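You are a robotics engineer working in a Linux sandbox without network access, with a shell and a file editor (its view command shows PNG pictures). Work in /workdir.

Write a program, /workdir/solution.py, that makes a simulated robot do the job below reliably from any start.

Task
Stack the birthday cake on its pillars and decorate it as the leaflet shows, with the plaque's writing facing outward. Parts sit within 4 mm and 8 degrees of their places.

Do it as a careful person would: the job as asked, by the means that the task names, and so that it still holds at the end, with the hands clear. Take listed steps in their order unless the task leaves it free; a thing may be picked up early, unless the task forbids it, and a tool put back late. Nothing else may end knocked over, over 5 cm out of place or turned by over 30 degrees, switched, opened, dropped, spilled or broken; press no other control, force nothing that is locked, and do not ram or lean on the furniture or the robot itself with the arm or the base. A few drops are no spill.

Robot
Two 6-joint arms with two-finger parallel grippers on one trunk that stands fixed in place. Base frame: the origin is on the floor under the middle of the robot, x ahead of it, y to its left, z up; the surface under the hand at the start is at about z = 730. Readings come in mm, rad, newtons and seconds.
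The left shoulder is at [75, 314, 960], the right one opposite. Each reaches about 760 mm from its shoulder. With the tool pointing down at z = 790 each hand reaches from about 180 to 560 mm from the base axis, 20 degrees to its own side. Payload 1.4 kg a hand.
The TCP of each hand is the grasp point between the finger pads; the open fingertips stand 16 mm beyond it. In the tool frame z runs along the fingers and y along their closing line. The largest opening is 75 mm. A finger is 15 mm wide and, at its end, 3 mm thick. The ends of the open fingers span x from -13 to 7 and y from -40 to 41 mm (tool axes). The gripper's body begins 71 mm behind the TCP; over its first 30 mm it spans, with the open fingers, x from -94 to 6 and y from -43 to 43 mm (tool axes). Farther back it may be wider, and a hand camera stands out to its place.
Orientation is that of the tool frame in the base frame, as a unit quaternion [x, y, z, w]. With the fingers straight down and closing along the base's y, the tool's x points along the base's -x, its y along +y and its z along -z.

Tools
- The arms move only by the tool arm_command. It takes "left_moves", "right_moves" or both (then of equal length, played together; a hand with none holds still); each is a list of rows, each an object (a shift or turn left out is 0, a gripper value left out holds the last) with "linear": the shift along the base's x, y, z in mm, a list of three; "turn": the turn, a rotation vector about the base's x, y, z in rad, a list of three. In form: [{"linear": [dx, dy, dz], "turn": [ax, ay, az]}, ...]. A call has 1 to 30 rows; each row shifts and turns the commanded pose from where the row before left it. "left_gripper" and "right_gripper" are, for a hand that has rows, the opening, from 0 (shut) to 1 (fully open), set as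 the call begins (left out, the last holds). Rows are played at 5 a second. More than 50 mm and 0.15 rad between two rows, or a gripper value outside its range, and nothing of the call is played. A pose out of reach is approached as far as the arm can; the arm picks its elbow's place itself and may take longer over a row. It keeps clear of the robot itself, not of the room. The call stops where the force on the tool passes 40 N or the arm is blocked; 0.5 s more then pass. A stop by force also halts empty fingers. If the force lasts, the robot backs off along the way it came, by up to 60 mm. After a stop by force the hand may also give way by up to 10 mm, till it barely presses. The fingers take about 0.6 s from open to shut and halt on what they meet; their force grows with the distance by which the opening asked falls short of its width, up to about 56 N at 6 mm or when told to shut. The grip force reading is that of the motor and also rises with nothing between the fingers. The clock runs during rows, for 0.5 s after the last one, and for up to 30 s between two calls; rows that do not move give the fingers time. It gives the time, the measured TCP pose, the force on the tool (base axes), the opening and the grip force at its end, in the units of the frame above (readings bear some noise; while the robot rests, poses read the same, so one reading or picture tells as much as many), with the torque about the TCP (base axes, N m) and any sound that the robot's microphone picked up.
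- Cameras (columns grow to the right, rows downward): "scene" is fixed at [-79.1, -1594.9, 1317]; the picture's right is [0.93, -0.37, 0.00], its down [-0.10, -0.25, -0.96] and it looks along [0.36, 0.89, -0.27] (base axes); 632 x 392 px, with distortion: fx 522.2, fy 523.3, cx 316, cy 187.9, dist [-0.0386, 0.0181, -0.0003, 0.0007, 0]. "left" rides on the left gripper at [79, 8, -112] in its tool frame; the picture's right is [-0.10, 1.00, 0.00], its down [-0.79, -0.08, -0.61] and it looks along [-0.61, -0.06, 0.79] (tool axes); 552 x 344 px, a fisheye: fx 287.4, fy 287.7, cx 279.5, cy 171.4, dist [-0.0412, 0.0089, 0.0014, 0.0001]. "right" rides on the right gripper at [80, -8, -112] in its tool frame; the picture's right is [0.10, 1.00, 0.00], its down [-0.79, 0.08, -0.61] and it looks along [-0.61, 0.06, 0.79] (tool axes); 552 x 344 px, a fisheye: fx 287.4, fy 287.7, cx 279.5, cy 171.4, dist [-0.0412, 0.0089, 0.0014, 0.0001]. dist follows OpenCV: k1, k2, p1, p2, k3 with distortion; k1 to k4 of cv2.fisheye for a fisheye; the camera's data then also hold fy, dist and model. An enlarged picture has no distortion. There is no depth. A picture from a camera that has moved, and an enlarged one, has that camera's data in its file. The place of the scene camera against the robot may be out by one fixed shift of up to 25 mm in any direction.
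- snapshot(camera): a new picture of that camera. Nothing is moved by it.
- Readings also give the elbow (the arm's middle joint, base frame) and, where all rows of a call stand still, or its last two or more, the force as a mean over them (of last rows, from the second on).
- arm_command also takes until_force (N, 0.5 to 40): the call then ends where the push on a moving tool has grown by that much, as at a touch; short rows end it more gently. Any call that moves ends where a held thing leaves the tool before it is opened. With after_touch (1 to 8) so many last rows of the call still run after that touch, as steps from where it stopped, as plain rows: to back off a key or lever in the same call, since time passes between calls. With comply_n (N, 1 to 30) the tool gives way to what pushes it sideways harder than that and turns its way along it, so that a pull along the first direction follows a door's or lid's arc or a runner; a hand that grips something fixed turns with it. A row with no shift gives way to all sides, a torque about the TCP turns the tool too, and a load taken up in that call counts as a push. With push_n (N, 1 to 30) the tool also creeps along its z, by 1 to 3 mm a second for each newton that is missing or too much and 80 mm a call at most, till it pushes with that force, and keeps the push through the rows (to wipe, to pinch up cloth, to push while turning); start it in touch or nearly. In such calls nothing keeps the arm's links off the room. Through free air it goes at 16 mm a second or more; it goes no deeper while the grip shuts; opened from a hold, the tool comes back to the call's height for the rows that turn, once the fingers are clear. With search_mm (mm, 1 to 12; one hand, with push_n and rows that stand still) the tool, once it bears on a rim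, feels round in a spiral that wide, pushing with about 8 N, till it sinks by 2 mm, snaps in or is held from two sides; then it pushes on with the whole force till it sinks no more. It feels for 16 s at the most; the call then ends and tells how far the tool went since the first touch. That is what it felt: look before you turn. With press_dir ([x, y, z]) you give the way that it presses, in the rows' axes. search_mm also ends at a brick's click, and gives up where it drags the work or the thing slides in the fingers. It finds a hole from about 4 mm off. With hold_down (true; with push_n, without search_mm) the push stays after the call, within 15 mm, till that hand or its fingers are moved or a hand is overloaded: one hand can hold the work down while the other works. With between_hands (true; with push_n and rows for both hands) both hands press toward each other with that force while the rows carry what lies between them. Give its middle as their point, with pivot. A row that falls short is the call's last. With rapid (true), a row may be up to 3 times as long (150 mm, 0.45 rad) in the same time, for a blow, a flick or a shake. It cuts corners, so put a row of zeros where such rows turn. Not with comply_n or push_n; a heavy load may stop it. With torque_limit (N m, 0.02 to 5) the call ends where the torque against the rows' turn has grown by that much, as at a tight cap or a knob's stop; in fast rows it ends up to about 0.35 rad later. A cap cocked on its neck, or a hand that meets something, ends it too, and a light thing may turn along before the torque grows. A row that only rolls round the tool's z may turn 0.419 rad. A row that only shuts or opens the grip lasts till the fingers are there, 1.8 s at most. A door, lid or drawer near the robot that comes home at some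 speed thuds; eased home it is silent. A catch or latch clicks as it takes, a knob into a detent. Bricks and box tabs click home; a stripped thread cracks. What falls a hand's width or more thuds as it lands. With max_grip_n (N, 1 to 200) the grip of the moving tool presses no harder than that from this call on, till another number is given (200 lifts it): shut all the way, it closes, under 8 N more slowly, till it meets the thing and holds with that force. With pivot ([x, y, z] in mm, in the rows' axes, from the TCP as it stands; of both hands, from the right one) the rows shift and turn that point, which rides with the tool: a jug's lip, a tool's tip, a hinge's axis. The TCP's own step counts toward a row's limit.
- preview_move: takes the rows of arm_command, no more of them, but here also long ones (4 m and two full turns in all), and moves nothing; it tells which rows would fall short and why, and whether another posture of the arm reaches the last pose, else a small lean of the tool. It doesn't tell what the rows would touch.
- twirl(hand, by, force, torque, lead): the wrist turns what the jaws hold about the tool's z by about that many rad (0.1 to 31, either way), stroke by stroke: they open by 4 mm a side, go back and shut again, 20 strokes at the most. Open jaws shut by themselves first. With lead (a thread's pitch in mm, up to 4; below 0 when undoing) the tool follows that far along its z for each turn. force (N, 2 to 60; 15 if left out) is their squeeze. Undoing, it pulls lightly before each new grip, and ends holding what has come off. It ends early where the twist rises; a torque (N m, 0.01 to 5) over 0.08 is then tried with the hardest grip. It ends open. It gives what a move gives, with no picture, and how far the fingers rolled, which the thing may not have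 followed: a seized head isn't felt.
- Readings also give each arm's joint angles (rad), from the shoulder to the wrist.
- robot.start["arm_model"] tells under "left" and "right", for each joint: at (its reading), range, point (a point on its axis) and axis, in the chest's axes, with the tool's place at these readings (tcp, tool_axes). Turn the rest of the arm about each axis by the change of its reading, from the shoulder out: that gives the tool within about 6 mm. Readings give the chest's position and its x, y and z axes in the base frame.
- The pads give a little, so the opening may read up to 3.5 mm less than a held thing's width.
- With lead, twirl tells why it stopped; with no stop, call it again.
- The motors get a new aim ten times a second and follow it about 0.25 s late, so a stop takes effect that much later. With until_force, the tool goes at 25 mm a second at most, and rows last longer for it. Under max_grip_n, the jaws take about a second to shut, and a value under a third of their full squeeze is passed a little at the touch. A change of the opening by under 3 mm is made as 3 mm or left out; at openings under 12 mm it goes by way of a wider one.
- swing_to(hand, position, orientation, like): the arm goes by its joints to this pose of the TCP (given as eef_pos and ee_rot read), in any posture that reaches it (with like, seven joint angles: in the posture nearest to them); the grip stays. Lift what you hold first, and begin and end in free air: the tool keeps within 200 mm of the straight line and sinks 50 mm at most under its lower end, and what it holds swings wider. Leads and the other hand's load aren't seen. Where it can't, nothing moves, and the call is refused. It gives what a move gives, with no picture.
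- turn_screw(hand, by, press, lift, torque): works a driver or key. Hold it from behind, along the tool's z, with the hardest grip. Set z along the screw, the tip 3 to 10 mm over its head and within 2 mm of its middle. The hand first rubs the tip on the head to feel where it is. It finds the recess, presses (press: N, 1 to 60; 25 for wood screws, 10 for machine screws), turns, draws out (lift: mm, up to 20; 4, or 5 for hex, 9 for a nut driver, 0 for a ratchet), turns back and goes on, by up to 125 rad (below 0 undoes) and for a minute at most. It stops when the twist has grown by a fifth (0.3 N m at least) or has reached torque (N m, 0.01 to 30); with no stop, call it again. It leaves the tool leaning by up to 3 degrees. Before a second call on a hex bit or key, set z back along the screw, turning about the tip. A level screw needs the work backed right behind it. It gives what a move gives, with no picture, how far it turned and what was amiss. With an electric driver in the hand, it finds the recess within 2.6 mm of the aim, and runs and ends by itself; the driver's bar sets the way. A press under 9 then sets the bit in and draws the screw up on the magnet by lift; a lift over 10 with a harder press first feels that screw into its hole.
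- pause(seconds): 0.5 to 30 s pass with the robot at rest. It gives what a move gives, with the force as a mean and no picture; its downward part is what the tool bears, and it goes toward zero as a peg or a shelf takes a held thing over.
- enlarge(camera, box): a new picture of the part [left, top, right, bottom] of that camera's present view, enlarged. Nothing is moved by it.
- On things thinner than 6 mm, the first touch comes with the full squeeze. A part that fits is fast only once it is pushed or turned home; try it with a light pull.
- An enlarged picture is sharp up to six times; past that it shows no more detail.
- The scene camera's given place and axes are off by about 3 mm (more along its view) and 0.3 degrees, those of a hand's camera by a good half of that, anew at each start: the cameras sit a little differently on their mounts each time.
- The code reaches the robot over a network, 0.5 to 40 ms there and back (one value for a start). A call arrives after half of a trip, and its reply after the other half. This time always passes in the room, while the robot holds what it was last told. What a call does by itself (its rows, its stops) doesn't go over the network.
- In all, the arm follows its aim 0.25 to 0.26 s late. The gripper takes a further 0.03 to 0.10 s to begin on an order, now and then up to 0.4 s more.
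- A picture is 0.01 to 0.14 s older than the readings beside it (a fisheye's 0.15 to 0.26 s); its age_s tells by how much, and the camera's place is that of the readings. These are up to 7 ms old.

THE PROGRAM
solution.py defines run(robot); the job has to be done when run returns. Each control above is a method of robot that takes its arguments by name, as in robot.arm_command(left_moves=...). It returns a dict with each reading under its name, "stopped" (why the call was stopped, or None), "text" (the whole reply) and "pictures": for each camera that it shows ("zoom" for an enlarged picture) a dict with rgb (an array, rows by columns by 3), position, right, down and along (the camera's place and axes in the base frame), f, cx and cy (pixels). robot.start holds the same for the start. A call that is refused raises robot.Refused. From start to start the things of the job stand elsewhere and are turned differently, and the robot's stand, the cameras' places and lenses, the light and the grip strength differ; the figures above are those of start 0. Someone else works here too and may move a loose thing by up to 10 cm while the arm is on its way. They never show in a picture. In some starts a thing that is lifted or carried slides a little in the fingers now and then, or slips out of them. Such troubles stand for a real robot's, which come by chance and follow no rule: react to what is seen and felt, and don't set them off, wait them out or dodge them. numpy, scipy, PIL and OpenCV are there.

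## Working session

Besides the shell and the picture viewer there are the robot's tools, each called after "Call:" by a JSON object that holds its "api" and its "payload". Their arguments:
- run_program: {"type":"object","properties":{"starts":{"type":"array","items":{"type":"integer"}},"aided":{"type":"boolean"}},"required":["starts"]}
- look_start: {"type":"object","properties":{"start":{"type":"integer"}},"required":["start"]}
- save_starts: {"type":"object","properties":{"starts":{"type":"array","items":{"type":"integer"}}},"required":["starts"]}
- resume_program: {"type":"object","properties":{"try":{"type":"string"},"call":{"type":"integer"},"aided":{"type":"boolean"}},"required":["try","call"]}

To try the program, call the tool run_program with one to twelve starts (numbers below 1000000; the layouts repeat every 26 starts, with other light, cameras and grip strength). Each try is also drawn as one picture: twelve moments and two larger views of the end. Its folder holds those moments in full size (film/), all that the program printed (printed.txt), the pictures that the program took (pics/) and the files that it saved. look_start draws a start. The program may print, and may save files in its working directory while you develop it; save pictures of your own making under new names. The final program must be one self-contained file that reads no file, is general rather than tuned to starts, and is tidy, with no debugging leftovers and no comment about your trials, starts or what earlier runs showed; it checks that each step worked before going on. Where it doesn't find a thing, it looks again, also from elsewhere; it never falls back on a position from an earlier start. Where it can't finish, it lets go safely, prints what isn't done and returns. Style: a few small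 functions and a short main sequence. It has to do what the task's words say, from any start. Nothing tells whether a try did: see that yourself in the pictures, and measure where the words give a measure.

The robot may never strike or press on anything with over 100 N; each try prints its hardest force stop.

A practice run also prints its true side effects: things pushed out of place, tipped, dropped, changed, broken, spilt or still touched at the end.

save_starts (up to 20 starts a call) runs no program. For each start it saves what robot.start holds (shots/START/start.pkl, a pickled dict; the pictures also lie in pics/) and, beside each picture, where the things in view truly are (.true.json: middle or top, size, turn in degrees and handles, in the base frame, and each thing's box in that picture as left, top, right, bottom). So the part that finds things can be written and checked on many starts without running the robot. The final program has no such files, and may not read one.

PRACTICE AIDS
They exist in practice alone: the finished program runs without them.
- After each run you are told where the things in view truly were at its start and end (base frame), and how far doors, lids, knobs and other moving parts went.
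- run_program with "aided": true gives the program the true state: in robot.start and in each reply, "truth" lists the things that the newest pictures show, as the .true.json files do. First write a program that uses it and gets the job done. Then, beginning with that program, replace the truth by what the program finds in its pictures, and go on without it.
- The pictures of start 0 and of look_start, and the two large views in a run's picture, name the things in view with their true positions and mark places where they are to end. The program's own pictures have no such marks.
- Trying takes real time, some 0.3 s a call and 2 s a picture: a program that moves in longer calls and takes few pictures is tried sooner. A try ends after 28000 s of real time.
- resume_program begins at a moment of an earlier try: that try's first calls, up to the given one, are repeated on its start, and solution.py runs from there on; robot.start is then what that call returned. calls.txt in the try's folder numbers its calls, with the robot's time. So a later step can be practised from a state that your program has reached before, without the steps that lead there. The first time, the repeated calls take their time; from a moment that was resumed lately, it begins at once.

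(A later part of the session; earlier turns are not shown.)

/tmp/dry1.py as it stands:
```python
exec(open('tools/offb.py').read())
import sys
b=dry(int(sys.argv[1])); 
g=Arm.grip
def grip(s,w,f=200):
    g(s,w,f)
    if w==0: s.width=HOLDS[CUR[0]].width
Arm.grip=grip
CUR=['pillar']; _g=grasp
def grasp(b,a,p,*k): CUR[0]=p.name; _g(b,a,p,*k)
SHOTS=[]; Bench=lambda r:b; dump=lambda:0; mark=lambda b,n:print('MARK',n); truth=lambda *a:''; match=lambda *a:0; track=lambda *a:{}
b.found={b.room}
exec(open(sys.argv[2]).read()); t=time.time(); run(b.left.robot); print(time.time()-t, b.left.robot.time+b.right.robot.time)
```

```bash
cd /workdir && cat src/5_world.py
```

```text
# ---------------------------------------------------------------- the bench

class Bench:
    """Both arms and all things, at first with only a rough idea of where these stand."""

    def __init__(self, robot):
        self.belief = Belief()
        self.left, self.right = Arm(robot, "left", self.belief), Arm(robot, "right", self.belief)
        self.things, self.found, self.homes = [], set(), {}
        furniture = [box([150, 1200], [-900, 700], [TABLE, 690]), box([-150, 163], [-440, 440], [820, 910])]
        self.room = self.add("room", ([Solid(piece) for piece in furniture], []), None, (0, 0, 0), [0] * 6)
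        self.cake = self.add("large tier", large_tier(), None, (610, -10, TABLE + 90), LOST)
        self.stand = self.add("stand", holder(lathe([(0, 63), (-55, 63)]), PILLAR_SEATS, 6.8), None, (520, -270, TABLE + 55), LOST)
        self.tier = self.add("small tier", small_tier(), self.stand, -PLATE_BOTTOM * UP, SEATED)
        self.block = self.add("block", holder(box([-57, 57], [-58, 58], [0, -49]), BLOCK_SEATS[:3], 5.6), None, (480, -450, TABLE + 49), LOST)
        self.pillars = [self.add("pillar", pillar(), self.block, seat, SEATED) for seat in BLOCK_SEATS[:3]]
        self.plaque = self.add("plaque", plaque(), self.block, BLOCK_SEATS[3], SEATED)
        self.tray = self.add("tray", holder(box([-76, 76], [-130, 130], [0, -32]), TRAY_SEATS, 3.5), None, (510, 290, TABLE + 32), LOST)
        models = {"pink rose": rose("pink"), "yellow rose": rose("yellow"), "crown": crown(), "candle": candle()}
        for name, seat in zip(TRAY, TRAY_SEATS):
            self.add(name, models[name], self.tray, seat, SEATED)
        self.beyond = self.add("rest of the table", ([Solid(box([-150, 300], [-85, -400], [0, 130]))], []), None, (0, 0, 0), [0] * 6)
        self.found.add(self.room)

    def add(self, name, model, parent, place, sigma):
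        thing = Thing(self.belief, name, *model).put(parent, frame(place), sigma)
        self.things.append(thing)
        if parent:
            self.homes[thing] = parent, np.array(place, float)
        return thing

    def other(self, arm):
        return self.left if arm is self.right else self.right

    def held(self, arm):
        return self.group(arm)[1:]

    def in_hand(self, arm):
        """What a picture can tell of the hand: its load, or else its fingertips where they are wide apart."""
        return self.held(arm) or arm.body[:2] * (arm.width > 43)

    def group(self, root):
        """The thing and all that stands on it."""
        return [root] + [member for thing in self.things if thing.parent is root for member in self.group(thing)]

    def standing(self, *but):
        return [thing for root in self.found for thing in self.group(root) if thing not in but]

    def obstacles(self):
        return self.standing() + [thing for arm in (self.left, self.right) for thing in arm.body + self.held(arm)]


class Clearance:
    """Tells how far a hand, with its arm and its load, would be from the things round it.

    Fingers set to a `width` are meant to work close to things, and count as 6 mm farther off than they are.
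    """

    def __init__(self, bench, arm, width=None, but=(), load=()):
        other = bench.other(arm)
        self.things = bench.standing(*but) + other.body + [other.camera] + bench.held(other)
        self.arm, self.around = arm, [(s, t.pose()) for t in self.things for s in t.solids if s.planes is not None]
        self.centres = np.array([apply(T, solid.centre) for solid, T in self.around])
        self.radii = np.array([solid.radius for solid, _ in self.around])
        half = (arm.width if width is None else width) / 2
        self.hand = [(s, frame([0, y, 0]), 6 * bool(width and y and s in t.solids[:2]))
                     for t, y in zip(arm.body + [arm.camera], (half, -half, 0, 0)) for s in t.solids]
        self.hand += [(s, inv(arm.pose()) @ t.pose(), 0) for t in load for s in t.solids if s.planes is not None]

    def at(self, q, most=30.0):
        T, joints, _ = self.arm.chain(q + self.arm.error())
        links, gap = np.r_[np.linspace(joints[4], joints[3], 3), np.linspace(joints[3], joints[2], 6)[1:]], most
        for solid, on_tool, allowance in self.hand:
            pose = T @ on_tool
            for k in np.flatnonzero(norm(self.centres - apply(pose, solid.centre), axis=1) < self.radii + solid.radius + gap):
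                other, relative = self.around[k][0], inv(self.around[k][1]) @ pose
                gap = min(gap, allowance + other.distance(apply(relative, solid.points)).min(),
                          allowance + solid.distance(apply(inv(relative), other.points)).min())
        for k in np.flatnonzero(norm(self.centres - links[:, None], axis=2).min(0) < self.radii + 45 + gap):
            gap = min(gap, self.around[k][0].distance(apply(inv(self.around[k][1]), links)).min() - 45)
        return gap

    def along(self, path, most=30.0):
        return -np.inf if path is None else min(self.at(q, most) for q in path)


def travel(bench, arm, goal):
    """Take the hand to the goal by the shortest clear way that leads over one stop near each end."""
    room, ends = Clearance(bench, arm, load=bench.held(arm)), [arm.q, arm.posture(goal)]
    if ends[1] is None:
        raise Trouble(f"the {arm.side} arm cannot reach")
    poses, gaps = [arm.pose(), goal], [room.at(q) for q in ends]

    def clear(path):
        for q in path[::2] + path[1::2]:
            T = arm.fk(q + arm.error())
            needed = min(margin, *(gap - 2 + 0.4 * norm((T - end)[:2, 3]) for gap, end in zip(gaps, poses)))
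            if room.at(q, needed) < needed:
                return False
        return True

    @functools.cache
    def leg(end, stop):
        """From an end straight up, and then aside to the stop."""
        corners = [raised(poses[end], 30)] * int(stop[2] > 30) + [frame(stop) @ poses[end]]
        path = arm.line(corners, 25, ends[end]) if any(stop) else []
        return [ends[end]] + path if path is not None and clear(path) else None

    shifts = [polar(radius, angle, z) for z in (0, 30, 60, 100, 150) for radius, angle in [(0, 0), *((80, a) for a in range(0, 360, 60))]]
    length = lambda pair: norm(pair[0]) + norm(pair[1]) + norm(poses[0][:3, 3] + pair[0] - goal[:3, 3] - pair[1])
    routes = sorted(itertools.product(map(tuple, shifts), repeat=2), key=length)
    for margin in (22, 14, 7):
        leg.cache_clear()
        for first, last in itertools.islice(((a, b) for a, b in routes if leg(0, a) and leg(1, b)), 150):
            out, back = leg(0, first), leg(1, last)
            middle = list(np.linspace(out[-1], back[-1], int(np.abs(out[-1] - back[-1]).max() / 0.07) + 2))
            if clear(middle[1:-1]):
                return arm.follow(eased(out[1:] + middle[1:-1] + back[::-1]))
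    raise Trouble(f"no clear way for the {arm.side} arm")


def park(bench, arm):
    side = 1 if arm is bench.left else -1
    pose = frame([270, 430 * side, 990], pointing(30 * side, 5))
    if norm((pose - arm.pose())[:3, 3]) > 100:
        travel(bench, arm, pose)


def root_of(thing):
    return root_of(thing.parent) if isinstance(thing.parent, Thing) else thing


def watch(bench, arm, thing, point, half):
    """Take a close picture of the thing, of what stands with it and of the hand. Returns how well each one fits."""
    for part in bench.held(arm):
        bench.belief.loosen(part.index, HELD)
    view = View(arm, point, half)
    return track(view, bench.group(root_of(thing)) + bench.in_hand(arm), bench.obstacles(), bench.belief.save())


def viewpoint(point, azimuth, pitch, distance, lean=22):
    """The tool pose from which the hand's camera sees the point in the free half of its picture."""
    R = pointing(azimuth, pitch)
    return frame(point - R @ (distance * rot([0, -np.radians(lean), 0])[:, 2] + [79, 0, -112]), R)


def recognise(bench, view, root):
    """Seek a thing, with all that stands on it, anywhere near its believed place in the picture."""
    group, prior = bench.group(root), bench.belief.save()
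    marks = landmarks(view, group)
    for motion in search(view, marks, root.pose()[:3, 3], 150, 0.63 if root in (bench.tray, bench.block) else 0.42):
        if align(view, marks, prior, motion) > 0.6:
            fits = track(view, group, set(bench.obstacles() + group), prior)
            if fits and np.mean(list(fits.values())) > 0.45:
                return True
        bench.belief.restore(prior)
    return False


def find(bench, arm, root):
    """Find a thing afresh, looking from one place after another."""
    park(bench, bench.other(arm))
    root.put(None, root.pose(), LOST)
    middle = root.pose()[:3, 3]
    for shift, side in itertools.product(([0, 0, 0], [-90, 0, 0], [80, 0, 0], [0, 90, 0], [0, -90, 0]), (0, 25)):
        azimuth = arm.azimuth(middle + shift) + (side if arm is bench.left else -side)
        poses = [viewpoint(middle + shift, azimuth, pitch, distance) for distance in (400, 320) for pitch in (15, 25, 35, 5)]
        for pose in [pose for pose in poses if arm.posture(pose) is not None][:1]:
            travel(bench, arm, pose)
            view = View(arm)
            track(view, bench.in_hand(arm), arm.body, bench.belief.save())
            if recognise(bench, view, root):
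                bench.found.add(root)
                return
    raise Hopeless(f"the {root.name} was not found")


def confirm(bench, view, root):
    """Make sure that a thing, with all that stands on it, is within two centimetres of its believed place."""
    group, obstacles, prior = bench.group(root), bench.obstacles(), bench.belief.save()
    match(view, group, obstacles, prior)
    fits = track(view, group, obstacles, prior)
    if not fits or np.mean(list(fits.values())) < 0.45:
        bench.belief.restore(prior)
        raise Moved(view.arm, root)


def approach(bench, arm, thing, pose):
    """Go to a pose near the thing and see that it still stands there. Returns that picture."""
    travel(bench, arm, pose)
    bench.belief.loosen(root_of(thing).index, NUDGED)
    view = View(arm, apply(arm.pose(), 40 * UP), 110)
    confirm(bench, view, root_of(thing))
    return view
```

```bash
cd /workdir && cat src/6_parts.py
```

```text
# ---------------------------------------------------------------- placing parts

def rate(arm, room, pose, rise, sight):
    """How good a tool pose is, from `rise` above it down to it: by its clearance, view and joint angles."""
    q = arm.posture(raised(pose, rise))
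    path = None if q is None else arm.line([pose], 25, q)
    if path is None:
        return -np.inf
    eye, spots = apply(pose, [80, 0, -112]), sight + np.outer([0, 12, 24], UP)
    blind = sum(hidden(eye, spots, room.things, margin=margin).sum() for margin in (2.0, 7.0))
    stretched = max(0, 1 - min(q[2], path[-1][2])) + max(0, q[3] - 1.25)
    twisted = abs(path[-1][5]) + 2 * abs(path[-1][4] - np.pi / 2)
    gap = room.along([q] + path, 12.0)
    return min(gap, 4 * gap - 9) - blind - 20 * stretched - twisted


def choose(bench, arm, part, place, along=()):
    """The hand's pitch and its azimuths for taking the part, unless it has it, and for having it at the place.

    Where things go `along` with the part, the hand keeps its azimuth.
    """
    hold, best = HOLDS[part.name], (-np.inf,)
    ends, pitches = [(place, Clearance(bench, arm, hold.opening, but=[part, *along]))], hold.pitches
    if part.parent is arm:
        pitches = [np.degrees(np.arctan2(-part.local()[0, 2], -part.local()[2, 2]))]
    else:
        ends.insert(0, (part.pose(), Clearance(bench, arm, hold.opening, but=[part])))
    azimuths = [[bearing(T[:3, 0])] if part is bench.plaque else arm.azimuth((place if along else T)[:3, 3]) + np.arange(-75, 76, 15)
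                for T, _ in ends]
    for rank, pitch in enumerate(pitches):
        scores = np.array([[rate(arm, room, frame(T[:3, 3] + UP * hold.height, pointing(azimuth, pitch)), hold.pin + 25, T[:3, 3] + UP * 4)
                            for azimuth in angles] for (T, room), angles in zip(ends, azimuths)])
        first, last = [scores.min(0).argmax()] * 2 if along else scores.argmax(1)[[0, -1]]
        best = max(best, (min(scores[0, first], scores[-1, last]) - 0.4 * rank, pitch, azimuths[0][first], azimuths[-1][last]))
        if best[0] > 7:
            break
    print('  choose', part.name, np.round(best, 1))  # dev
    if best[0] < -6:
        raise Unreachable(f"there is no way to bring the {part.name} to its place")
    return best[1:]


def headroom(part):
    """How far the hand has to rise from its hold for the fingertips to clear the part."""
    return max(solid.points[:, 2].max() for solid in part.solids) - HOLDS[part.name].height + 22


def gripped(arm, part):
    return abs(arm.width - HOLDS[part.name].width) < 4


def grasp(bench, arm, part, azimuth, pitch):
    """Shut the fingers on a standing part; from then on the part belongs to the hand."""
    hold = HOLDS[part.name]
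    pose = lambda height: frame(apply(part.pose(), UP * hold.height) + UP * height, pointing(azimuth, pitch))
    arm.grip(hold.opening)
    approach(bench, arm, part, pose(headroom(part) + 25))
    for height, aim, step, tries in ((headroom(part), headroom(part), 10, 1), (4, 0, 8, 4)):
        arm.move(pose(height), step=step)
        fits = watch(bench, arm, part, pose(0)[:3, 3], 55)
        print(' fit', round(fits.get(part, 0), 2), end='')  # dev
        if fits.get(part, 0) < 0.3:
            raise Trouble(f"the {part.name} is not to be seen")
        arm.settle(pose(aim), tries=tries)
    print('  grasp err', difference(arm.pose(), pose(0))[:3], end='')  # dev
    arm.grip(0, hold.force)
    arm.grip(0, hold.force)
    print(' width', arm.width, 'cam', bench.belief.x[arm.camera.index][:3])  # dev
    if not gripped(arm, part):
        arm.grip(hold.opening)
        raise Trouble(f"the {part.name} is not in the fingers")
    on_tool = inv(arm.pose()) @ part.pose() @ frame(R=turned(azimuth - bearing(part.pose()[:3, 0])))
    on_tool[1, 3] -= apply(on_tool, UP * hold.height)[1]
    part.put(arm, on_tool, [0.7, 0.3, 0.7, 0.01, 0.02, 0.02])


def draw_out(arm, part):
    start, pin = arm.pose(), HOLDS[part.name].pin
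    arm.move(raised(start, pin + 4), step=4, learn=False)
    arm.move(raised(start, pin + 25), step=12)


def refit(bench, view, part):
    """Fit the held part in a picture; it may have slid or swung between the pads."""
    belief, obstacles, base, start = bench.belief, bench.obstacles(), part.base, part.local()
    pivot, state = apply(start, UP * HOLDS[part.name].height), belief.save()
    belief.loosen(part.index, CARRIED)
    guesses = [(track(view, [part], obstacles, belief.save()).get(part, 0) + 0.12, base, belief.save())]
    for angle in (0, 0.25, -0.25, 0.5, -0.5):
        belief.restore(state)
        part.put(view.arm, frame(pivot, rot([0, angle, 0])) @ frame(-pivot) @ start, SLID)
        prior = belief.save()
        match(view, [part], obstacles, prior, 12)
        guesses.append((track(view, [part], obstacles, prior).get(part, 0), part.base, belief.save()))
    fit, part.base, state = max(guesses, key=lambda guess: guess[0])
    belief.restore(state)
    print('  refit', np.round([100 * g[0] for g in guesses]), difference(part.local(), start) * [1, 1, 1, 57, 57, 57])  # dev
    if fit < 0.35:
        raise Trouble(f"the {part.name} is not to be seen in the fingers")


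class Insertion:
    """A held part on its way into a hole."""

    def __init__(self, bench, arm, part, support, seat, azimuth):
        self.bench, self.arm, self.part, self.support, self.seat, self.azimuth = bench, arm, part, support, seat, azimuth
        self.pin = HOLDS[part.name].pin

    def hole(self):
        return apply(self.support.pose(), self.seat)

    def tip(self):
        """The pin's tip in the tool frame."""
        return apply(self.part.local(), -UP * self.pin)

    def miss(self):
        return apply(self.arm.pose(), self.tip()) - self.hole()

    def pose(self, height, way=UP):
        """The tool pose that has the part upright with the pin's tip so high over the hole."""
        azimuth = bearing(self.support.pose()[:3, 0]) if self.part is self.bench.plaque else self.azimuth
        return frame(self.hole() + way * height + UP * self.pin, turned(azimuth)) @ inv(self.part.local())

    def sight(self):
        root = root_of(self.support)
        self.bench.belief.loosen(root.index, [0.4, 0.4, 0, 0, 0, 0])
        fits = watch(self.bench, self.arm, root, self.hole() + UP * 12, 50)
        print(' fits', round(fits.get(self.part, 0), 2), round(fits.get(self.support, 0), 2), end='')  # dev
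        if fits.get(self.part, 0) < 0.3 or fits.get(self.support, 1) < 0.3:
            raise Trouble(f"the {self.part.name} or its hole is not where it should be")

    def line_up(self):
        """Hover over the hole until the pictures agree, then dip the tip into it."""
        arm, slant = self.arm, self.arm.slant(self.hole())
        arm.move(self.pose(9, slant), step=8)
        for _ in range(4):
            self.sight()
            before = self.miss()
            print('   hover', (before - slant * before[2])[:2], round(before[2], 1), end='')  # dev
            arm.settle(self.pose(np.clip(before[2], 4, 8), slant), self.tip())
            print(' ->', (self.miss() - slant * self.miss()[2])[:2], round(self.miss()[2], 1))  # dev
            if norm(self.miss() - before) < 2.5:
                break
        arm.nudge(self.pose(-3, slant), self.tip(), learn=False)

    def lower(self, depth, force, step):
        self.arm.haul(self.arm.pose(), self.pose(-depth), self.tip(), -force * UP, step)

    def enter(self):
        print('   in', self.miss(), end='')  # dev
        self.lower(10, 1.5, 3)
        print(self.miss(), end='')  # dev
        if self.miss()[2] > -6.5:
            self.arm.shake()
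            print(' shaken', self.miss(), end='')  # dev
        self.bench.belief.loosen(self.arm.drift, self.arm.DRIFT / 2)
        self.bench.belief.loosen(self.part.index, CARRIED)
        self.sight()
        print(' seen', self.miss(), np.degrees(self.part.pose()[:2, 2]), end='')  # dev
        if self.miss()[2] > -5 or norm(self.miss()[:2]) > 4:
            raise Trouble(f"the {self.part.name} does not find its hole")

    def push_home(self):
        self.lower(self.pin, 2, 4)
        print('   down', self.miss() + UP * self.pin, end='')  # dev
        for _ in range(3):
            self.lower(self.pin, 5, 5)
            print('   pushed', self.miss() + UP * self.pin, self.arm.load(self.tip()))  # dev
            if self.miss()[2] + self.pin < 3.5 and norm(self.miss()[:2]) < 7:
                return
            self.arm.shake()
        raise Trouble(f"the {self.part.name} does not go home")


def let_go(bench, arm, part, support, seat):
    """Open the fingers, lift the hand off and see that the part sits in its place."""
    arm.relax()
    arm.grip(HOLDS[part.name].opening)
    spin = bearing((inv(support.pose()) @ part.pose())[:3, 0]) * (part is not bench.plaque)
    part.put(support, frame(seat, turned(spin)), [0.3, 0.3, 1.5, 0.025, 0.025, 0.02])
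    arm.move(raised(arm.pose(), headroom(part) + 8), step=8)
    fits = watch(bench, arm, part, apply(part.pose(), UP * 15), 60)
    print('  left', round(fits.get(part, 0), 2), bench.belief.x[part.index][:3], np.degrees(bench.belief.x[part.index][3:]))  # dev
    if fits.get(part, 0) < 0.35:
        find(bench, arm, root_of(part))
        if watch(bench, arm, part, apply(part.pose(), UP * 15), 60).get(part, 1) < 0.3:
            part.put(None, part.pose(), LOST)
            raise Hopeless(f"the {part.name} does not sit in its place")


def set_in(bench, arm, part, support, seat, azimuth):
    insertion = Insertion(bench, arm, part, support, seat, azimuth)
    refit(bench, approach(bench, arm, support, insertion.pose(25)), part)
    insertion.line_up()
    insertion.enter()
    insertion.push_home()
    let_go(bench, arm, part, support, seat)


def transfer(bench, arm, name, support, seat):
    """Fill the seat with the part in the hand, or else with the nearest free one of that name."""
    if any(thing.parent is support and norm(thing.base[:3, 3] - seat) < 1 for thing in bench.things):
        return
    free = bench.held(arm) or [thing for thing in bench.things if thing.name == name and thing.parent in (bench.block, bench.tray)]
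    if not free:
        raise Hopeless(f"no {name} is left")
    park(bench, bench.other(arm))
    part = min(free, key=lambda thing: norm(thing.pose()[:3, 3] - arm.points[0]))
    pitch, taking, setting = choose(bench, arm, part, support.pose() @ frame(seat))
    if part.parent is not arm:
        grasp(bench, arm, part, taking, pitch)
        draw_out(arm, part)
    set_in(bench, arm, part, support, seat, setting)


def put_back(bench, arm):
    """Return the part in the hand, if there is one, to where it came from."""
    for part in bench.held(arm):
        holder, seat = bench.homes[part]
        set_in(bench, arm, part, holder, seat, choose(bench, arm, part, holder.pose() @ frame(seat))[2])


def withdraw(bench, arm):
    """Lift the hand clear after a mishap. A part that has left its fingers is looked for where it came from."""
    for part in bench.held(arm):
        if not gripped(arm, part):
            part.put(bench.homes[part][0], frame(bench.homes[part][1]), SEATED)
    room = Clearance(bench, arm, load=bench.held(arm))
    with contextlib.suppress(Trouble):
        for _ in range(6):
            if room.at(arm.q) < 10:
                arm.move(raised(arm.pose(), 15), step=4, learn=False)
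```

```bash
cd /workdir && cat src/7_slide.py src/8_tier.py src/9_main.py
```

```text
# ---------------------------------------------------------------- sliding things over the table

def dragged(pose, seat, shifts):
    """Where the large tier's middle ends, and how far it is turned, when the pillar in that seat makes the shifts."""
    handle, angle = apply(pose, seat)[:2] + shifts, np.full(len(shifts), np.radians(bearing(pose[:3, :3] @ seat)))
    radius, friction_radius = norm(seat), 93
    for _ in range(10):
        sideways = np.cos(angle) * shifts[:, 1] - np.sin(angle) * shifts[:, 0]
        angle = angle + radius * sideways / 10 / (radius ** 2 + friction_radius ** 2)
    return handle - radius * np.c_[np.cos(angle), np.sin(angle)], (np.degrees(angle) - bearing(seat) + 180) % 360 - 180


def best_drag(cake, seat, goal, yaw):
    """The shift of a pillar that brings the large tier nearest to the goal and yaw: (miss, shift, new pose)."""
    shifts = box(np.arange(-250, 251, 5), np.arange(-120, 121, 5), [0])
    middles, yaws = dragged(cake.pose(), seat, shifts[:, :2])
    misses = norm(np.c_[(middles - goal) / [12, 12], (yaws - yaw) / 6], axis=1)
    k = misses.argmin()
    return misses[k], shifts[k], frame([*middles[k], cake.pose()[2, 3]], turned(yaws[k]))


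def free_spot(bench, wish):
    """The spot nearest to the wish where the large tier's board is clear of the stand, the tray and the block."""
    spots = box(np.arange(-10, 121, 5), np.arange(-80, 81, 5), [TABLE + 10]) + [*wish, 0]
    gaps = [thing.solids[0].distance(apply(inv(thing.pose()), spots)) for thing in (bench.stand, bench.tray, bench.block)]
    return spots[np.argmin(norm(spots[:, :2] - wish, axis=1) + 5 * np.maximum(0, 158 - np.min(gaps, 0))), :2]


def drag(bench, arm, pillar, seat, goal, yaw):
    """Draw the large tier along by the pillar in the hand, stretch by stretch."""
    cake, start, peg, force = bench.cake, arm.pose(), pillar.local()[:3, 3], 7.0
    for _ in range(8):
        shift = best_drag(cake, seat, goal, yaw)[1]
        if norm(shift) < 13:
            return
        before, way = pillar.pose()[:3, 3], shift / norm(shift)
        here = frame((before - apply(start, peg)) * [1, 1, 0]) @ start
        try:
            arm.haul(here, frame(way * min(norm(shift), 70)) @ here, peg, force * way - UP)
        finally:
            moved = (pillar.pose()[:3, 3] - before) * [1, 1, 0]
            (middle,), (angle,) = dragged(cake.pose(), seat, moved[None, :2])
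            cake.put(None, frame([*middle, TABLE + 90], turned(angle)), [5, 5, 0.4, 0, 0, 0.1])
        force = np.clip(arm.load(peg) @ way, 5, 11) if norm(moved) > 20 else force + 0.5
        confirm(bench, View(arm, cake.pose()[:3, 3], 130), cake)
        print('   drag', shift, moved, arm.load(peg), np.round([*middle, angle]), cake.pose()[:2, 3], round(bearing(cake.pose()[:3, 0])))  # dev


def slide_cake(bench, wish, yaw, handles=3):
    """Slide the large tier toward that spot and yaw, by so many of its pillars in turn."""
    arm, cake, goal = bench.right, bench.cake, free_spot(bench, wish)
    pillars = [pillar for pillar in bench.pillars if pillar.parent is cake and bench.tier.parent is not cake]
    for _ in range(handles if pillars else 0):
        if norm([*(cake.pose()[:2, 3] - goal) / 12, (bearing(cake.pose()[:3, 0]) - yaw) / 6]) < 1.6:
            return
        put_back(bench, arm)
        park(bench, bench.left)
        pillar = min(pillars, key=lambda pillar: best_drag(cake, pillar.base[:3, 3], goal, yaw)[0])
        seat = pillar.base[:3, 3]
        pitch, taking, _ = choose(bench, arm, pillar, best_drag(cake, seat, goal, yaw)[2] @ frame(seat), bench.group(cake))
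        grasp(bench, arm, pillar, taking, pitch)
        try:
            drag(bench, arm, pillar, seat, goal, yaw)
        finally:
            let_go(bench, arm, pillar, cake, seat)


def shove(bench, thing, goal, force):
    """Draw the stand to the goal, with the open fingers cupped round the top edge of it or of the tier on it."""
    arm, stand, point = bench.right, bench.stand, np.array([5, 0, 1.0])
    way = lambda: (np.r_[goal, 0] - thing.pose()[:3, 3]) * [1, 1, 0]

    def stride():
        """The next stretch of the way, bent round the large tier."""
        step = way() * min(1, 60 / norm(way()))
        radial = (thing.pose()[:3, 3] + step - bench.cake.pose()[:3, 3]) * [1, 1, 0]
        return step + radial * max(0, 215 / norm(radial) - 1)

    def pose(gap, pitch, skew):
        away = bearing(-stride()) + skew
        return frame(thing.pose()[:3, 3] + polar(50.5 + gap, away, -3), pointing(away, pitch)) @ frame(-point)

    def merit(pitch, skew):
        ends = pose(10, pitch, skew), frame(way()) @ pose(0, pitch, skew)
        return min(rate(arm, room, T, 30, T[:3, 3]) for T in ends) - pitch / 10 - skew ** 2 / 100

    if norm(way()) < 16:
        return
    park(bench, bench.left)
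    arm.grip(70)
    room = Clearance(bench, arm, but=[thing, stand])
    lean = max(itertools.product(range(10, 50, 5), (0, 12, -12, 24, -24)), key=lambda lean: merit(*lean))
    approach(bench, arm, thing, raised(pose(10, *lean), 30))
    arm.move(pose(8, *lean), step=8)
    watch(bench, arm, stand, thing.pose()[:3, 3], 90)
    bench.homes.setdefault(stand, (None, stand.pose()[:3, 3]))
    for _ in range(8):
        if norm(way()) < 12:
            break
        start, ahead = pose(0, *lean), stride() / norm(stride())
        poses = glide(arm.pose(), start, 2) + glide(start, frame(stride()) @ start, 5)
        drive({arm: arm.strained(poses, point, force * (ahead - UP * np.tan(np.radians(lean[0]))))})
        moved = (apply(arm.pose(), point) - apply(start, point)) * [1, 1, 0]
        stand.put(None, frame(moved) @ stand.pose(), [4, 4, 0.3, 0, 0, 0.06])
        confirm(bench, View(arm, thing.pose()[:3, 3], 90), stand)
        print('   shove', lean, moved, arm.load(point), stand.pose()[:2, 3], round(bearing(stand.pose()[:3, 0])))  # dev
    arm.relax()
    arm.move(frame(-10 * arm.pose()[:3, 0] * [1, 1, 0] + 5 * UP) @ arm.pose(), raised(arm.pose(), 45), step=8)
    if norm(way()) > 25:
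        raise Trouble("the stand does not follow the hand")


# ---------------------------------------------------------------- carrying the small tier

class Slot:
    """A hand turned on its side. The plate's rim lies on its lower finger, and the upper one keeps it there.

    The fingers never shut on the plate, as they would crush it.
    """

    GAP, SLOPE, SQUEEZE = 14.0, 30, 2.2

    def __init__(self, arm, angle, roll, swing, weight):
        R = pointing(angle + 180, 90 - self.SLOPE, roll)
        lower = -np.sign(R[2, 1])
        self.arm, self.outward, self.weight, self.engaged = arm, polar(1, angle), weight, False
        self.point = np.array([-2, lower * self.GAP / 2, 7])
        self.on_tier = frame(polar(84, angle, PLATE_BOTTOM), rot(-lower * R[:, 1] * np.radians(swing)) @ R) @ frame(-self.point)

    def pose(self, tier, out):
        return frame(tier.pose()[:3, 3] + out * self.outward) @ self.on_tier

    def contact(self):
        return apply(self.arm.pose(), self.point)

    def holds(self, tier):
        """Is the lower finger's tip under the plate?"""
        tip = apply(inv(tier.pose()) @ self.arm.pose(), [1.5, self.point[1], 14.6])
        print('   tip', self.arm.side, round(norm(tip[:2]), 1), round(tip[2] - PLATE_BOTTOM, 1), end='')  # dev
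        return norm(tip[:2]) < 82 and tip[2] < PLATE_BOTTOM + 2

    def enter(self, bench):
        arm, tier = self.arm, bench.tier
        arm.grip(24)
        approach(bench, arm, tier, self.pose(tier, 45))
        self.engaged = True
        for out in (22, 10, 2):
            arm.move(self.pose(tier, out), step=5)
            fits = watch(bench, arm, tier, self.contact() - 30 * self.outward, 70)
            print('   slot', arm.side, out, difference(arm.pose(), self.pose(tier, out))[:3], round(fits.get(tier, 0), 2), end='')  # dev
            if fits.get(tier, 0) < 0.5:
                raise Trouble("the small tier is not where it should be")
            arm.settle(self.pose(tier, out), self.point)
            print(' ->', difference(arm.pose(), self.pose(tier, out))[:3])  # dev
        arm.grip(self.GAP)

    def plan(self, contact, turn, steps, share):
        """Commands that bring the rim's place to that point, with the hand turned by so many degrees."""
        goal = frame(contact, turned(turn) @ self.on_tier[:3, :3]) @ frame(-self.point)
        poses = [between(self.arm.pose(), goal, s) for s in np.linspace(0, 1, steps)]
        return self.arm.strained(poses, self.point, share[0] * self.weight * UP - share[1] * self.SQUEEZE * turned(turn) @ self.outward)

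    def loosen(self):
        self.arm.relax()
        self.arm.grip(22)

    def leave(self):
        self.arm.move(frame(40 * self.outward) @ self.arm.pose(), step=5)


def bear(bench, slots, goal, step=6.0, share=(1, 1), learn=True):
    """Carry the small tier on both hands to the goal, then look where it is.

    `share` is the part of its weight that the hands bear, and of their push toward each other.
    """
    tier = bench.tier
    before = np.array([slot.contact() for slot in slots])
    aims = apply(goal @ inv(tier.pose()), before)
    turn = bearing(aims[0] - aims[1]) - bearing(slots[0].outward)
    steps = max(4, int(norm(aims - before, axis=1).max() / step) + 2)
    try:
        drive({slot.arm: slot.plan(aim, turn, steps, share) for slot, aim in zip(slots, aims)})
    finally:
        after = np.array([slot.contact() for slot in slots])
        old, new = (ends[0] - ends[1] for ends in (before, after))
        motion = frame(after.mean(0), rot(np.cross(old, new) / norm(old) / norm(new))) @ frame(-before.mean(0))
        tier.put(None, motion @ tier.pose(), [4, 4, 4, 0.03, 0.03, 0.005])
    print('  bear', (after - aims).round(1).tolist(), 'gap', round(norm(new), 1), 'load', [slot.arm.load(slot.point).round(1).tolist() for slot in slots])  # dev
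    fits = []
    for slot, aim, reached in zip(slots, aims, after):
        slot.weight = np.clip(slot.weight + learn * 0.05 * (aim - reached)[2], 1.5, 4.5)
        view, prior, obstacles = View(slot.arm, tier.pose()[:3, 3] - 50 * UP, 130), bench.belief.save(), bench.obstacles()
        match(view, [tier], obstacles, prior, 9)
        fits.append(track(view, [tier] + bench.group(bench.cake), obstacles, prior).get(tier, 0))
    print(np.round(100 * np.array(fits)), tier.pose()[:3, 3], np.degrees(rotvec(tier.pose()[:3, :3])), [slot.holds(tier) for slot in slots])  # dev
    if max(fits) < 0.4:
        raise Hopeless("the small tier is no longer on the hands")


def rest_on(bench, support, seat):
    bench.found.discard(bench.tier)
    bench.tier.put(support, frame(seat), [1.2, 1.2, 0.5, 0.005, 0.005, 0.02])


def take_up(bench, slots):
    """Lift the small tier a little, its studs still in the stand, and set it down again unless both hands have it."""
    tier, start = bench.tier, bench.tier.pose()
    bench.found.add(tier.put(None, start, NUDGED))
    for height, share in ((0, 0.3), (10, 1)):
        bear(bench, slots, raised(start, height), 3, (share, 1), learn=height > 0)
        if not all(slot.holds(tier) for slot in slots):
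            bear(bench, slots, start, 3, (0, 0.4), learn=False)
            rest_on(bench, bench.stand, bench.homes[tier][1])
            raise Trouble("a finger is not under the small tier's plate")
    bear(bench, slots, raised(start, 25), 3)


def land(bench, slots, support, seat):
    """Carry the small tier over to the support and lower its studs into their sockets."""
    tier = bench.tier
    place = lambda height: raised(support.pose() @ frame(seat), height)
    studs = lambda: apply(tier.pose() - place(0), np.array(PILLAR_SEATS) - 74 * UP)
    bear(bench, slots, raised(frame(tier.pose()[:3, 3], turned(bearing(tier.pose()[:3, 0]))), max(0, 38 - studs()[:, 2].mean())))
    bear(bench, slots, raised(between(tier.pose(), place(38), 0.5), max(0, studs()[:, 2].mean() - 38) / 2))
    bear(bench, slots, place(38))
    for _ in range(4):
        for _ in range(4):
            bear(bench, slots, place(22), 3, learn=False)
            print('   studs', studs().round(1).tolist())  # dev
            if norm(studs()[:, :2], axis=1).max() < 2:
                break
        bear(bench, slots, place(4), 3, learn=False)
        print('   studs', studs().round(1).tolist())  # dev
        if studs()[:, 2].max() < 10:
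            bear(bench, slots, place(-1), 3, (0, 0.4), learn=False)
            print('   studs', studs().round(1).tolist())  # dev
            return rest_on(bench, support, seat)
    raise Trouble("the small tier's studs do not find their sockets")


def stack(bench):
    """Lift the small tier off its stand with both hands and set it on the pillars, or else back on the stand."""
    tier, slots = bench.tier, [Slot(bench.right, -76, 90, -22, 2.5), Slot(bench.left, 104, -90, -15, 3.3)]
    try:
        for slot in slots:
            slot.enter(bench)
        take_up(bench, slots)
        land(bench, slots, bench.cake, UP * (PILLAR_HEIGHT - PLATE_BOTTOM))
    except Trouble as trouble:
        if tier.parent is None and not isinstance(trouble, Hopeless):
            land(bench, slots, *bench.homes[tier])
        raise
    finally:
        for action in (Slot.loosen, Slot.leave):
            for slot in slots:
                with contextlib.suppress(Trouble):
                    if slot.engaged:
                        action(slot)
    fits = [watch(bench, slot.arm, tier, tier.pose()[:3, 3] - 60 * UP, 130).get(tier, 0) for slot in slots]
    print('  stacked', np.round(100 * np.array(fits)), bench.belief.x[tier.index] * [1, 1, 1, 57, 57, 57])  # dev
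    if max(fits) < 0.5:
        raise Hopeless("the small tier does not sit on the pillars")


# ---------------------------------------------------------------- the job
# The large tier stands beyond the reach of the hands, so it is slid to where each step can be done: (spot, yaw).

FOR_PILLARS, FOR_ROSES, FOR_PLAQUE = ([430, -35], 0), ([350, -20], -3), ([435, -35], 0)
FOR_STACKING, STAND_BESIDE = [312, -65], [205, -73]


def survey(bench):
    for arm, things in ((bench.left, (bench.tray, bench.cake)), (bench.right, (bench.cake, bench.stand, bench.block))):
        for thing in things:
            find(bench, arm, thing)
    bench.beyond.base = frame([450, bench.block.pose()[1, 3], TABLE])
    bench.found.add(bench.beyond)


def set_part(bench, arm, name, support, seat, station=None):
    """Set a part into its seat; if that is out of reach, slide the large tier to the station for the next try."""
    try:
        transfer(bench, arm, name, support, seat)
    except Unreachable:
        if station:
            slide_cake(bench, *station)
        raise


def draw_nearer(bench, pillars):
    """Slide the large tier nearer by the pillars that it has so far; one pillar alone turns it as well."""
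    x, y = bench.cake.pose()[:2, 3]
    slide_cake(bench, *[([x - 75, y], -15, 1), ([x - 75, (y - 35) / 2], 0, 1), FOR_ROSES][pillars - 1])


def set_tier(bench):
    """Bring both tiers to where the two hands reach them together, and stack them."""
    slide_cake(bench, FOR_STACKING, bearing(bench.tier.pose()[:3, 0]))
    shove(bench, bench.tier, bench.cake.pose()[:2, 3] + STAND_BESIDE, 3.5)
    stack(bench)


def return_stand(bench):
    if bench.stand in bench.homes:
        find(bench, bench.right, bench.stand)
        shove(bench, bench.stand, bench.homes[bench.stand][1][:2], 1.0)


def leaflet(bench):
    """The steps in order: what each one is, whether later ones depend on it, and how it is done."""
    left, right, cake, tier = bench.left, bench.right, bench.cake, bench.tier
    yield "finding the things", True, survey, ()
    for number, seat in enumerate(PILLAR_SEATS[::-1], 1):
        yield f"pillar {number}", True, set_part, (right, "pillar", cake, seat, FOR_PILLARS)
        yield f"drawing the cake nearer by pillar {number}", False, draw_nearer, (number,)
    for colour, seats in ROSE_SEATS.items():
        for number, seat in enumerate(seats, 1):
            yield f"{colour} rose {number}", False, set_part, (left, f"{colour} rose", cake, seat, FOR_ROSES)
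    yield "the plaque", False, set_part, (right, "plaque", cake, PLAQUE_SEAT, FOR_PLAQUE)
    yield "the small tier", True, set_tier, ()
    yield "the crown", False, set_part, (left, "crown", tier, np.zeros(3))
    for number, seat in enumerate(CANDLE_SEATS, 1):
        yield f"candle {number}", False, set_part, (left, "candle", tier, seat)
    yield "putting the stand back", False, return_stand, ()


def persist(bench, step, *args, tries=7):
    """Do a step. After a mishap the hands withdraw, what has been moved is sought, and the step is taken up again."""
    for left in reversed(range(tries)):
        try:
            return step(bench, *args)
        except Trouble as trouble:
            print('TROUBLE', repr(trouble))  # dev
            withdraw(bench, bench.left)
            withdraw(bench, bench.right)
            if isinstance(trouble, Hopeless) or not left:
                raise
            if isinstance(trouble, Moved):
                find(bench, trouble.arm, trouble.thing)


def clear_hands(bench):
    """Put back what a hand still holds, open both hands and take them away."""
    for arm in (bench.left, bench.right):
        with contextlib.suppress(Trouble):
            persist(bench, put_back, arm, tries=3)
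        with contextlib.suppress(Trouble):
            for part in bench.held(arm):
                arm.grip(HOLDS[part.name].opening)
                part.put(None, part.pose(), LOST)
            persist(bench, park, arm, tries=3)


def run(robot):
    bench, blocked = Bench(robot), False
    for words, needed, step, args in leaflet(bench):
        try:
            if blocked:
                raise Hopeless("an earlier step is missing")
            persist(bench, step, *args)
        except Trouble as trouble:
            print(f"Not done: {words}: {trouble}")
            blocked = blocked or needed
            clear_hands(bench)
    clear_hands(bench)
```

```bash
cd /workdir && cat tools/dev.py tools/log.py tools/run9.py tools/res.py; echo ------; cat tools/replay.py; echo -----; cat tools/dry1.py; ls; ls tools
```

```text
def overlay(view, things, obstacles, scale=1):
    im = np.clip(np.exp(view.log) - 8, 0, 255)
    im = np.ascontiguousarray(np.clip(im[..., ::-1] * min(2.0, 215 / np.percentile(im, 99)), 0, 255).astype(np.uint8))
    if scale != 1: im = cv2.resize(im, None, fx=scale, fy=scale, interpolation=cv2.INTER_CUBIC)
    px = lambda uv: np.int32(np.round(((uv + 0.5) * scale - 0.5) * 16))
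    for t, s, p, n in outlines(view, things, obstacles):
        for uv in view.project(apply(t.pose(), p)): cv2.circle(im, tuple(px(uv)), 10, (0, 255, 0), -1, cv2.LINE_AA, 4)
    return im


# ---- development logging
import pickle as _pickle
np.set_printoptions(precision=1, suppress=True, linewidth=200)
SHOTS, MARKS, CURRENT = [], {}, {}
def _all(b): return b.things + [t for a in (b.left, b.right) for t in a.body + [a.camera]] + [b.left, b.right]
def _state(b, dtype=float):
    A = _all(b); used = np.flatnonzero(np.diag(b.belief.P) > 0)
    return dict(x=b.belief.x.copy(), used=used, P=b.belief.P[np.ix_(used, used)].astype(dtype), found=[A.index(t) for t in b.found],
                things=[(A.index(t.parent) if t.parent else None, t.base) for t in A[:-2]],
                arms=[{k: v for k, v in vars(a).items() if k not in ('robot', 'belief', 'camera', 'body')} for a in A[-2:]])
def _start(robot):
    start = {k: v for k, v in robot.start.items() if k != 'truth'}
    start['pictures'] = {c: dict(p, rgb=p['rgb'].shape) for c, p in start['pictures'].items()}
    return start
def _rebuild(robot, start, s):
    robot.start = dict(start, pictures={c: dict(p, rgb=np.zeros(p['rgb'], np.uint8)) for c, p in start['pictures'].items()})
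    keep = Arm.synchronise; Arm.synchronise = lambda self: None
    b = Bench(robot); Arm.synchronise = keep; A = _all(b)
    b.belief.x, b.found = s['x'].copy(), {A[k] for k in s['found']}
    b.belief.P[:] = 0; b.belief.P[np.ix_(s['used'], s['used'])] = s['P']
    for t, (p, base) in zip(A, s['things']): t.parent, t.base = (None if p is None else A[p]), base
    for a, d in zip(A[-2:], s['arms']): vars(a).update(d)
    return b
_init = Bench.__init__
def _bench_init(self, robot): _init(self, robot); CURRENT['bench'] = self
Bench.__init__ = _bench_init
_take = View.take
def _view_take(self, picture, q=None):
    _take(self, picture, q); b = CURRENT['bench']
    if q is None:
        self.n = len(SHOTS)
        SHOTS.append(dict(side=self.arm.side, f=self.f, c=self.c, dist=self.dist, on_tool=self.on_tool, prior=_state(b, np.float32),
                          image=cv2.imencode('.png', picture['rgb'])[1]))
View.take = _view_take
_track = track
def track(view, things, obstacles, prior, *a, **k):
    fits = _track(view, things, obstacles, prior, *a, **k)
    im = overlay(view, things, obstacles); n = view.n; A = _all(CURRENT['bench'])
    SHOTS[n].update(things=[A.index(t) for t in things], fits={A.index(t): v for t, v in fits.items()}, x=view.arm.belief.x.copy())
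    cv2.putText(im, f"{n} " + " ".join(f"{t.name[:2]}{v:.1f}" for t, v in list(fits.items())[:8]), (4, im.shape[0] - 6), cv2.FONT_HERSHEY_SIMPLEX, 0.5, (0, 255, 255), 1)
    cv2.imwrite(f"ov_{n:03d}.jpg", im); print(f'[{n}]', end='')
    return fits
def dump():
    _pickle.dump((_start(CURRENT['bench'].left.robot), SHOTS), open('shots.pkl', 'wb'))
def truth(robot, name, camera='scene'):
    return [(t['centre'], t['yaw'], t['tilt']) for t in robot.snapshot(camera=camera).get('truth', []) if name in t['name']]
def mark(b, name):
    """checkpoint for resumed tries"""
    robot = b.left.robot; r = robot.pause(seconds=0.5)
    MARKS[name] = dict(_state(b), clock=r['clock'], start=_start(robot))
    _pickle.dump(MARKS, open('marks.pkl', 'wb')); print('MARK', name, r['clock'])
def restore(robot):
    import base64, zlib
    s = _pickle.loads(zlib.decompress(base64.b64decode(STATE)))
    return _rebuild(robot, s['start'], s)
def tr(bench):
    t=bench.left.robot.snapshot(camera='scene').get('truth',[]); print('  TRUE',[(x['name'][:5],x['centre'],x['yaw']+90) for x in t if 'tier' in x['name']])
_leaflet=leaflet
def leaflet(bench):
    go='FROM' not in globals()
    for item in _leaflet(bench):
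        if go:
            print('STEP',item[0]); yield item; mark(bench,item[0].replace(' ','_'))
            if item[0].replace(' ','_')==globals().get('UNTIL'): return
        go=go or item[0].replace(' ','_')==FROM
_run=run
def run(robot):
    global Bench
    import traceback
    if 'STATE' in globals():
        b=restore(robot); Bench=lambda r:b
    try: _run(robot)
    except Exception as e: traceback.print_exc(file=__import__('sys').stdout); print('CRASH',repr(e))
    finally: dump(); print('\n'*4100+'END')
# res.py RUNDIR MARK runfile : build a solution that resumes from a mark; prints the call number
import sys,pickle,glob,zlib,base64
run,name,body=sys.argv[1:4]
s=pickle.load(open(f'runs/{run}/marks.pkl','rb'))[name]
src=''.join(open(f).read() for f in sorted(glob.glob('src/[1-9]_*.py'))+['tools/dev.py','tools/log.py'])
open('solution.py','w').write(src+f'\nFROM={name!r}\nSTATE={base64.b64encode(zlib.compress(pickle.dumps(s)))!r}\n'+open(body).read())
calls=[l.split() for l in open(f'runs/{run}/calls.txt') if l.split()[-1]=='pause']
print(run,'call',min(calls,key=lambda l:abs(float(l[1])-s['clock'])),s['clock'])
------
# replays the pictures of each first insertion attempt with the present models and given priors
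import sys,re
exec(open('tools/shot.py').read())
def cases(run):
    S=shots(run); txt=open(f'runs/{run}/printed.txt').read(); b,_,_=shot(run,0); A=_all(b); out=[]
    for blk in txt.split('STEP ')[1:]:
        m=re.search(r'\[(\d+)\]\[(\d+)\] fit \S+\[(\d+)\] fit \S+  grasp err[^\n]*\n\[(\d+)\][^\n]*refit.*? in \[[^\n]*?\[(\d+)\] fits[^\n]*?seen (\[.*?\])',blk,re.S)
        if not m or 'drawing' in blk[:20] or 'TROUBLE' in m[0] or 'drag' in m[0]: continue
        n0,n3,n9=int(m[1]),int(m[4]),int(m[5]); z=float(m[6][1:-1].split()[2])
        part=[k for k,(p,_) in enumerate(S[n3]['prior']['things']) if p is not None and p>=len(A)-2 and k<len(b.things)][0]
        out.append((run,n0,n3,n9,part,z<-5))
    return out
def replay(run,n0,n3,n9,k,inside,G,H,T,root_sigma=0.4):
    bo,vo,_=shot(run,n0+2,True); old=shots(run)[n3]['prior']['things'][k][1]; rel=inv(vo.arm.pose())@_all(bo)[k].pose(); spin=frame(R=turned(bearing((inv(rel)@old)[:3,0]))); D=old@inv(rel@spin)
    b,v,_=shot(run,n0+1); A=_all(b); part=A[k]; arm=v.arm; hold=HOLDS[part.name]; about=UP*hold.height; res=[]
    root_of(part).loosen([1,1,0.5,0,0,0.005]); [t.put(t.parent,t.base,SEATED) for t in b.things if t.name in HOLDS]; b.cake.loosen([1,1,0.3,0,0,0.005])
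    for n in range(n0+1,n9+1):
        s=shots(run)[n]; w=View.__new__(View); w.f,w.c,w.dist,w.on_tool=s['f'],s['c'],s['dist'],s['on_tool']; w.arm=arm
        w.log=np.log(cv2.GaussianBlur(cv2.imdecode(s['image'],1).astype(np.float32),(0,0),0.8)+8); import types; a2=types.SimpleNamespace(**s['prior']['arms'][arm.side=='right'])
        if n==n3:
            on_tool=D@inv(arm.pose())@part.pose()@spin; on_tool[1,3]-=apply(on_tool,about)[1]
            part.put(arm,on_tool,[0]*6); part.loosen(G,about)
        keep=np.exp(-np.abs(a2.q-arm.q)/0.2)*(0.0 if n==n3 else 1); b.belief.loosen(arm.drift,arm.DRIFT*np.sqrt(1-keep**2),keep); b.belief.loosen(arm.drift,[0.0008]*6)
        arm.q,arm.width=a2.q,a2.width; arm.body[0].base,arm.body[1].base=frame([0,arm.width/2,0]),frame([0,-arm.width/2,0])
        root=root_of(part) if n<n3 else b.cake; group=b.group(root)
        if n in (n0,n3):
            root.loosen(NUDGED); p=b.belief.save(); match(w,group,b.obstacles(),p); track(w,group,b.obstacles(),p)
            if n==n3: track(w,[part],b.obstacles(),b.belief.save())
            continue
        if n>n3: root.loosen([root_sigma,root_sigma,0,0,0,0]); part.loosen(H,about)
        if n==n9:
            sup=b.tier if b.tier.parent is b.cake else b.cake
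            seats=CANDLE_SEATS+[np.zeros(3)] if sup is b.tier else PILLAR_SEATS+ROSE_SEATS['pink']+ROSE_SEATS['yellow']+[PLAQUE_SEAT]
            def miss():
                tip=apply(part.pose(),-UP*hold.pin); d=tip-apply(sup.pose(),seats); d=d[norm(d,axis=1).argmin()]
                R=turned(bearing(part.pose()[:3,0])); ax=part.pose()[:3,2]
                return R.T@(d-ax*d[2]/ax[2]*0.5*inside+UP*d[2]*0.5*inside)
            res.append(miss()); b.belief.loosen(arm.drift,arm.DRIFT/2); part.loosen(T,about)
        f=track(w,group+b.in_hand(arm),b.obstacles(),b.belief.save())
    return part.name.split()[-1],inside,res[0],miss(),f.get(part,0)
if __name__=='__main__':
    runs=sys.argv[2:]; C=sum((cases(r) for r in runs),[]); print(len(C))
    for G,H,T,rs in eval(sys.argv[1]):
        out=[replay(*c,G,H,T,rs) for c in C]; print(G,H,T,rs)
        for name in ('pillar','rose','plaque','crown','candle'):
            e=np.array([o[3][:2] for o in out if o[0]==name and o[1]]).reshape(-1,2)
            print('  ',name,len(e),'mean',e.mean(0),'sd',e.std(0),'max',np.abs(e).max(0) if len(e) else '','fit',np.min([o[4] for o in out if o[0]==name]).round(2),'| stuck',[o[3].round(1).tolist() for o in out if o[0]==name and not o[1]])
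-----
exec(open('tools/offb.py').read())
import sys
exec(open('src/9_main.py').read())
b=dry(int(sys.argv[1])); 
g=Arm.grip
def grip(s,w,f=200):
    g(s,w,f)
    if w==0: s.width=HOLDS[CUR[0]].width
Arm.grip=grip
CUR=['pillar']; _g=grasp
def grasp(b,a,p,*k): CUR[0]=p.name; _g(b,a,p,*k)
class Ones(dict):
    def get(s,k,d=0): return 1.0
SHOTS=[]; Bench=lambda r:b; dump=lambda:0; mark=lambda b,n:0; match=lambda *a:0; track=lambda *a:Ones(); refit=lambda *a:0
b.found={b.room}
exec(open('tools/run9.py').read().replace("'\\n'*4100+","")); t=time.time(); run(b.left.robot); print(time.time()-t, b.left.robot.time+b.right.robot.time)
build.sh
pics
runs
shots
solution.py
src
start0
tools
view
ba.py
base.py
calib.py
dev.py
dry1.py
errm.py
hy.py
kin.py
last.sh
log.py
mont.py
off.py
offb.py
plot.py
raw.py
replay.py
res.py
run8.py
run9.py
shape.py
shot.py
t_cake.py
tab.py
vis.py
```

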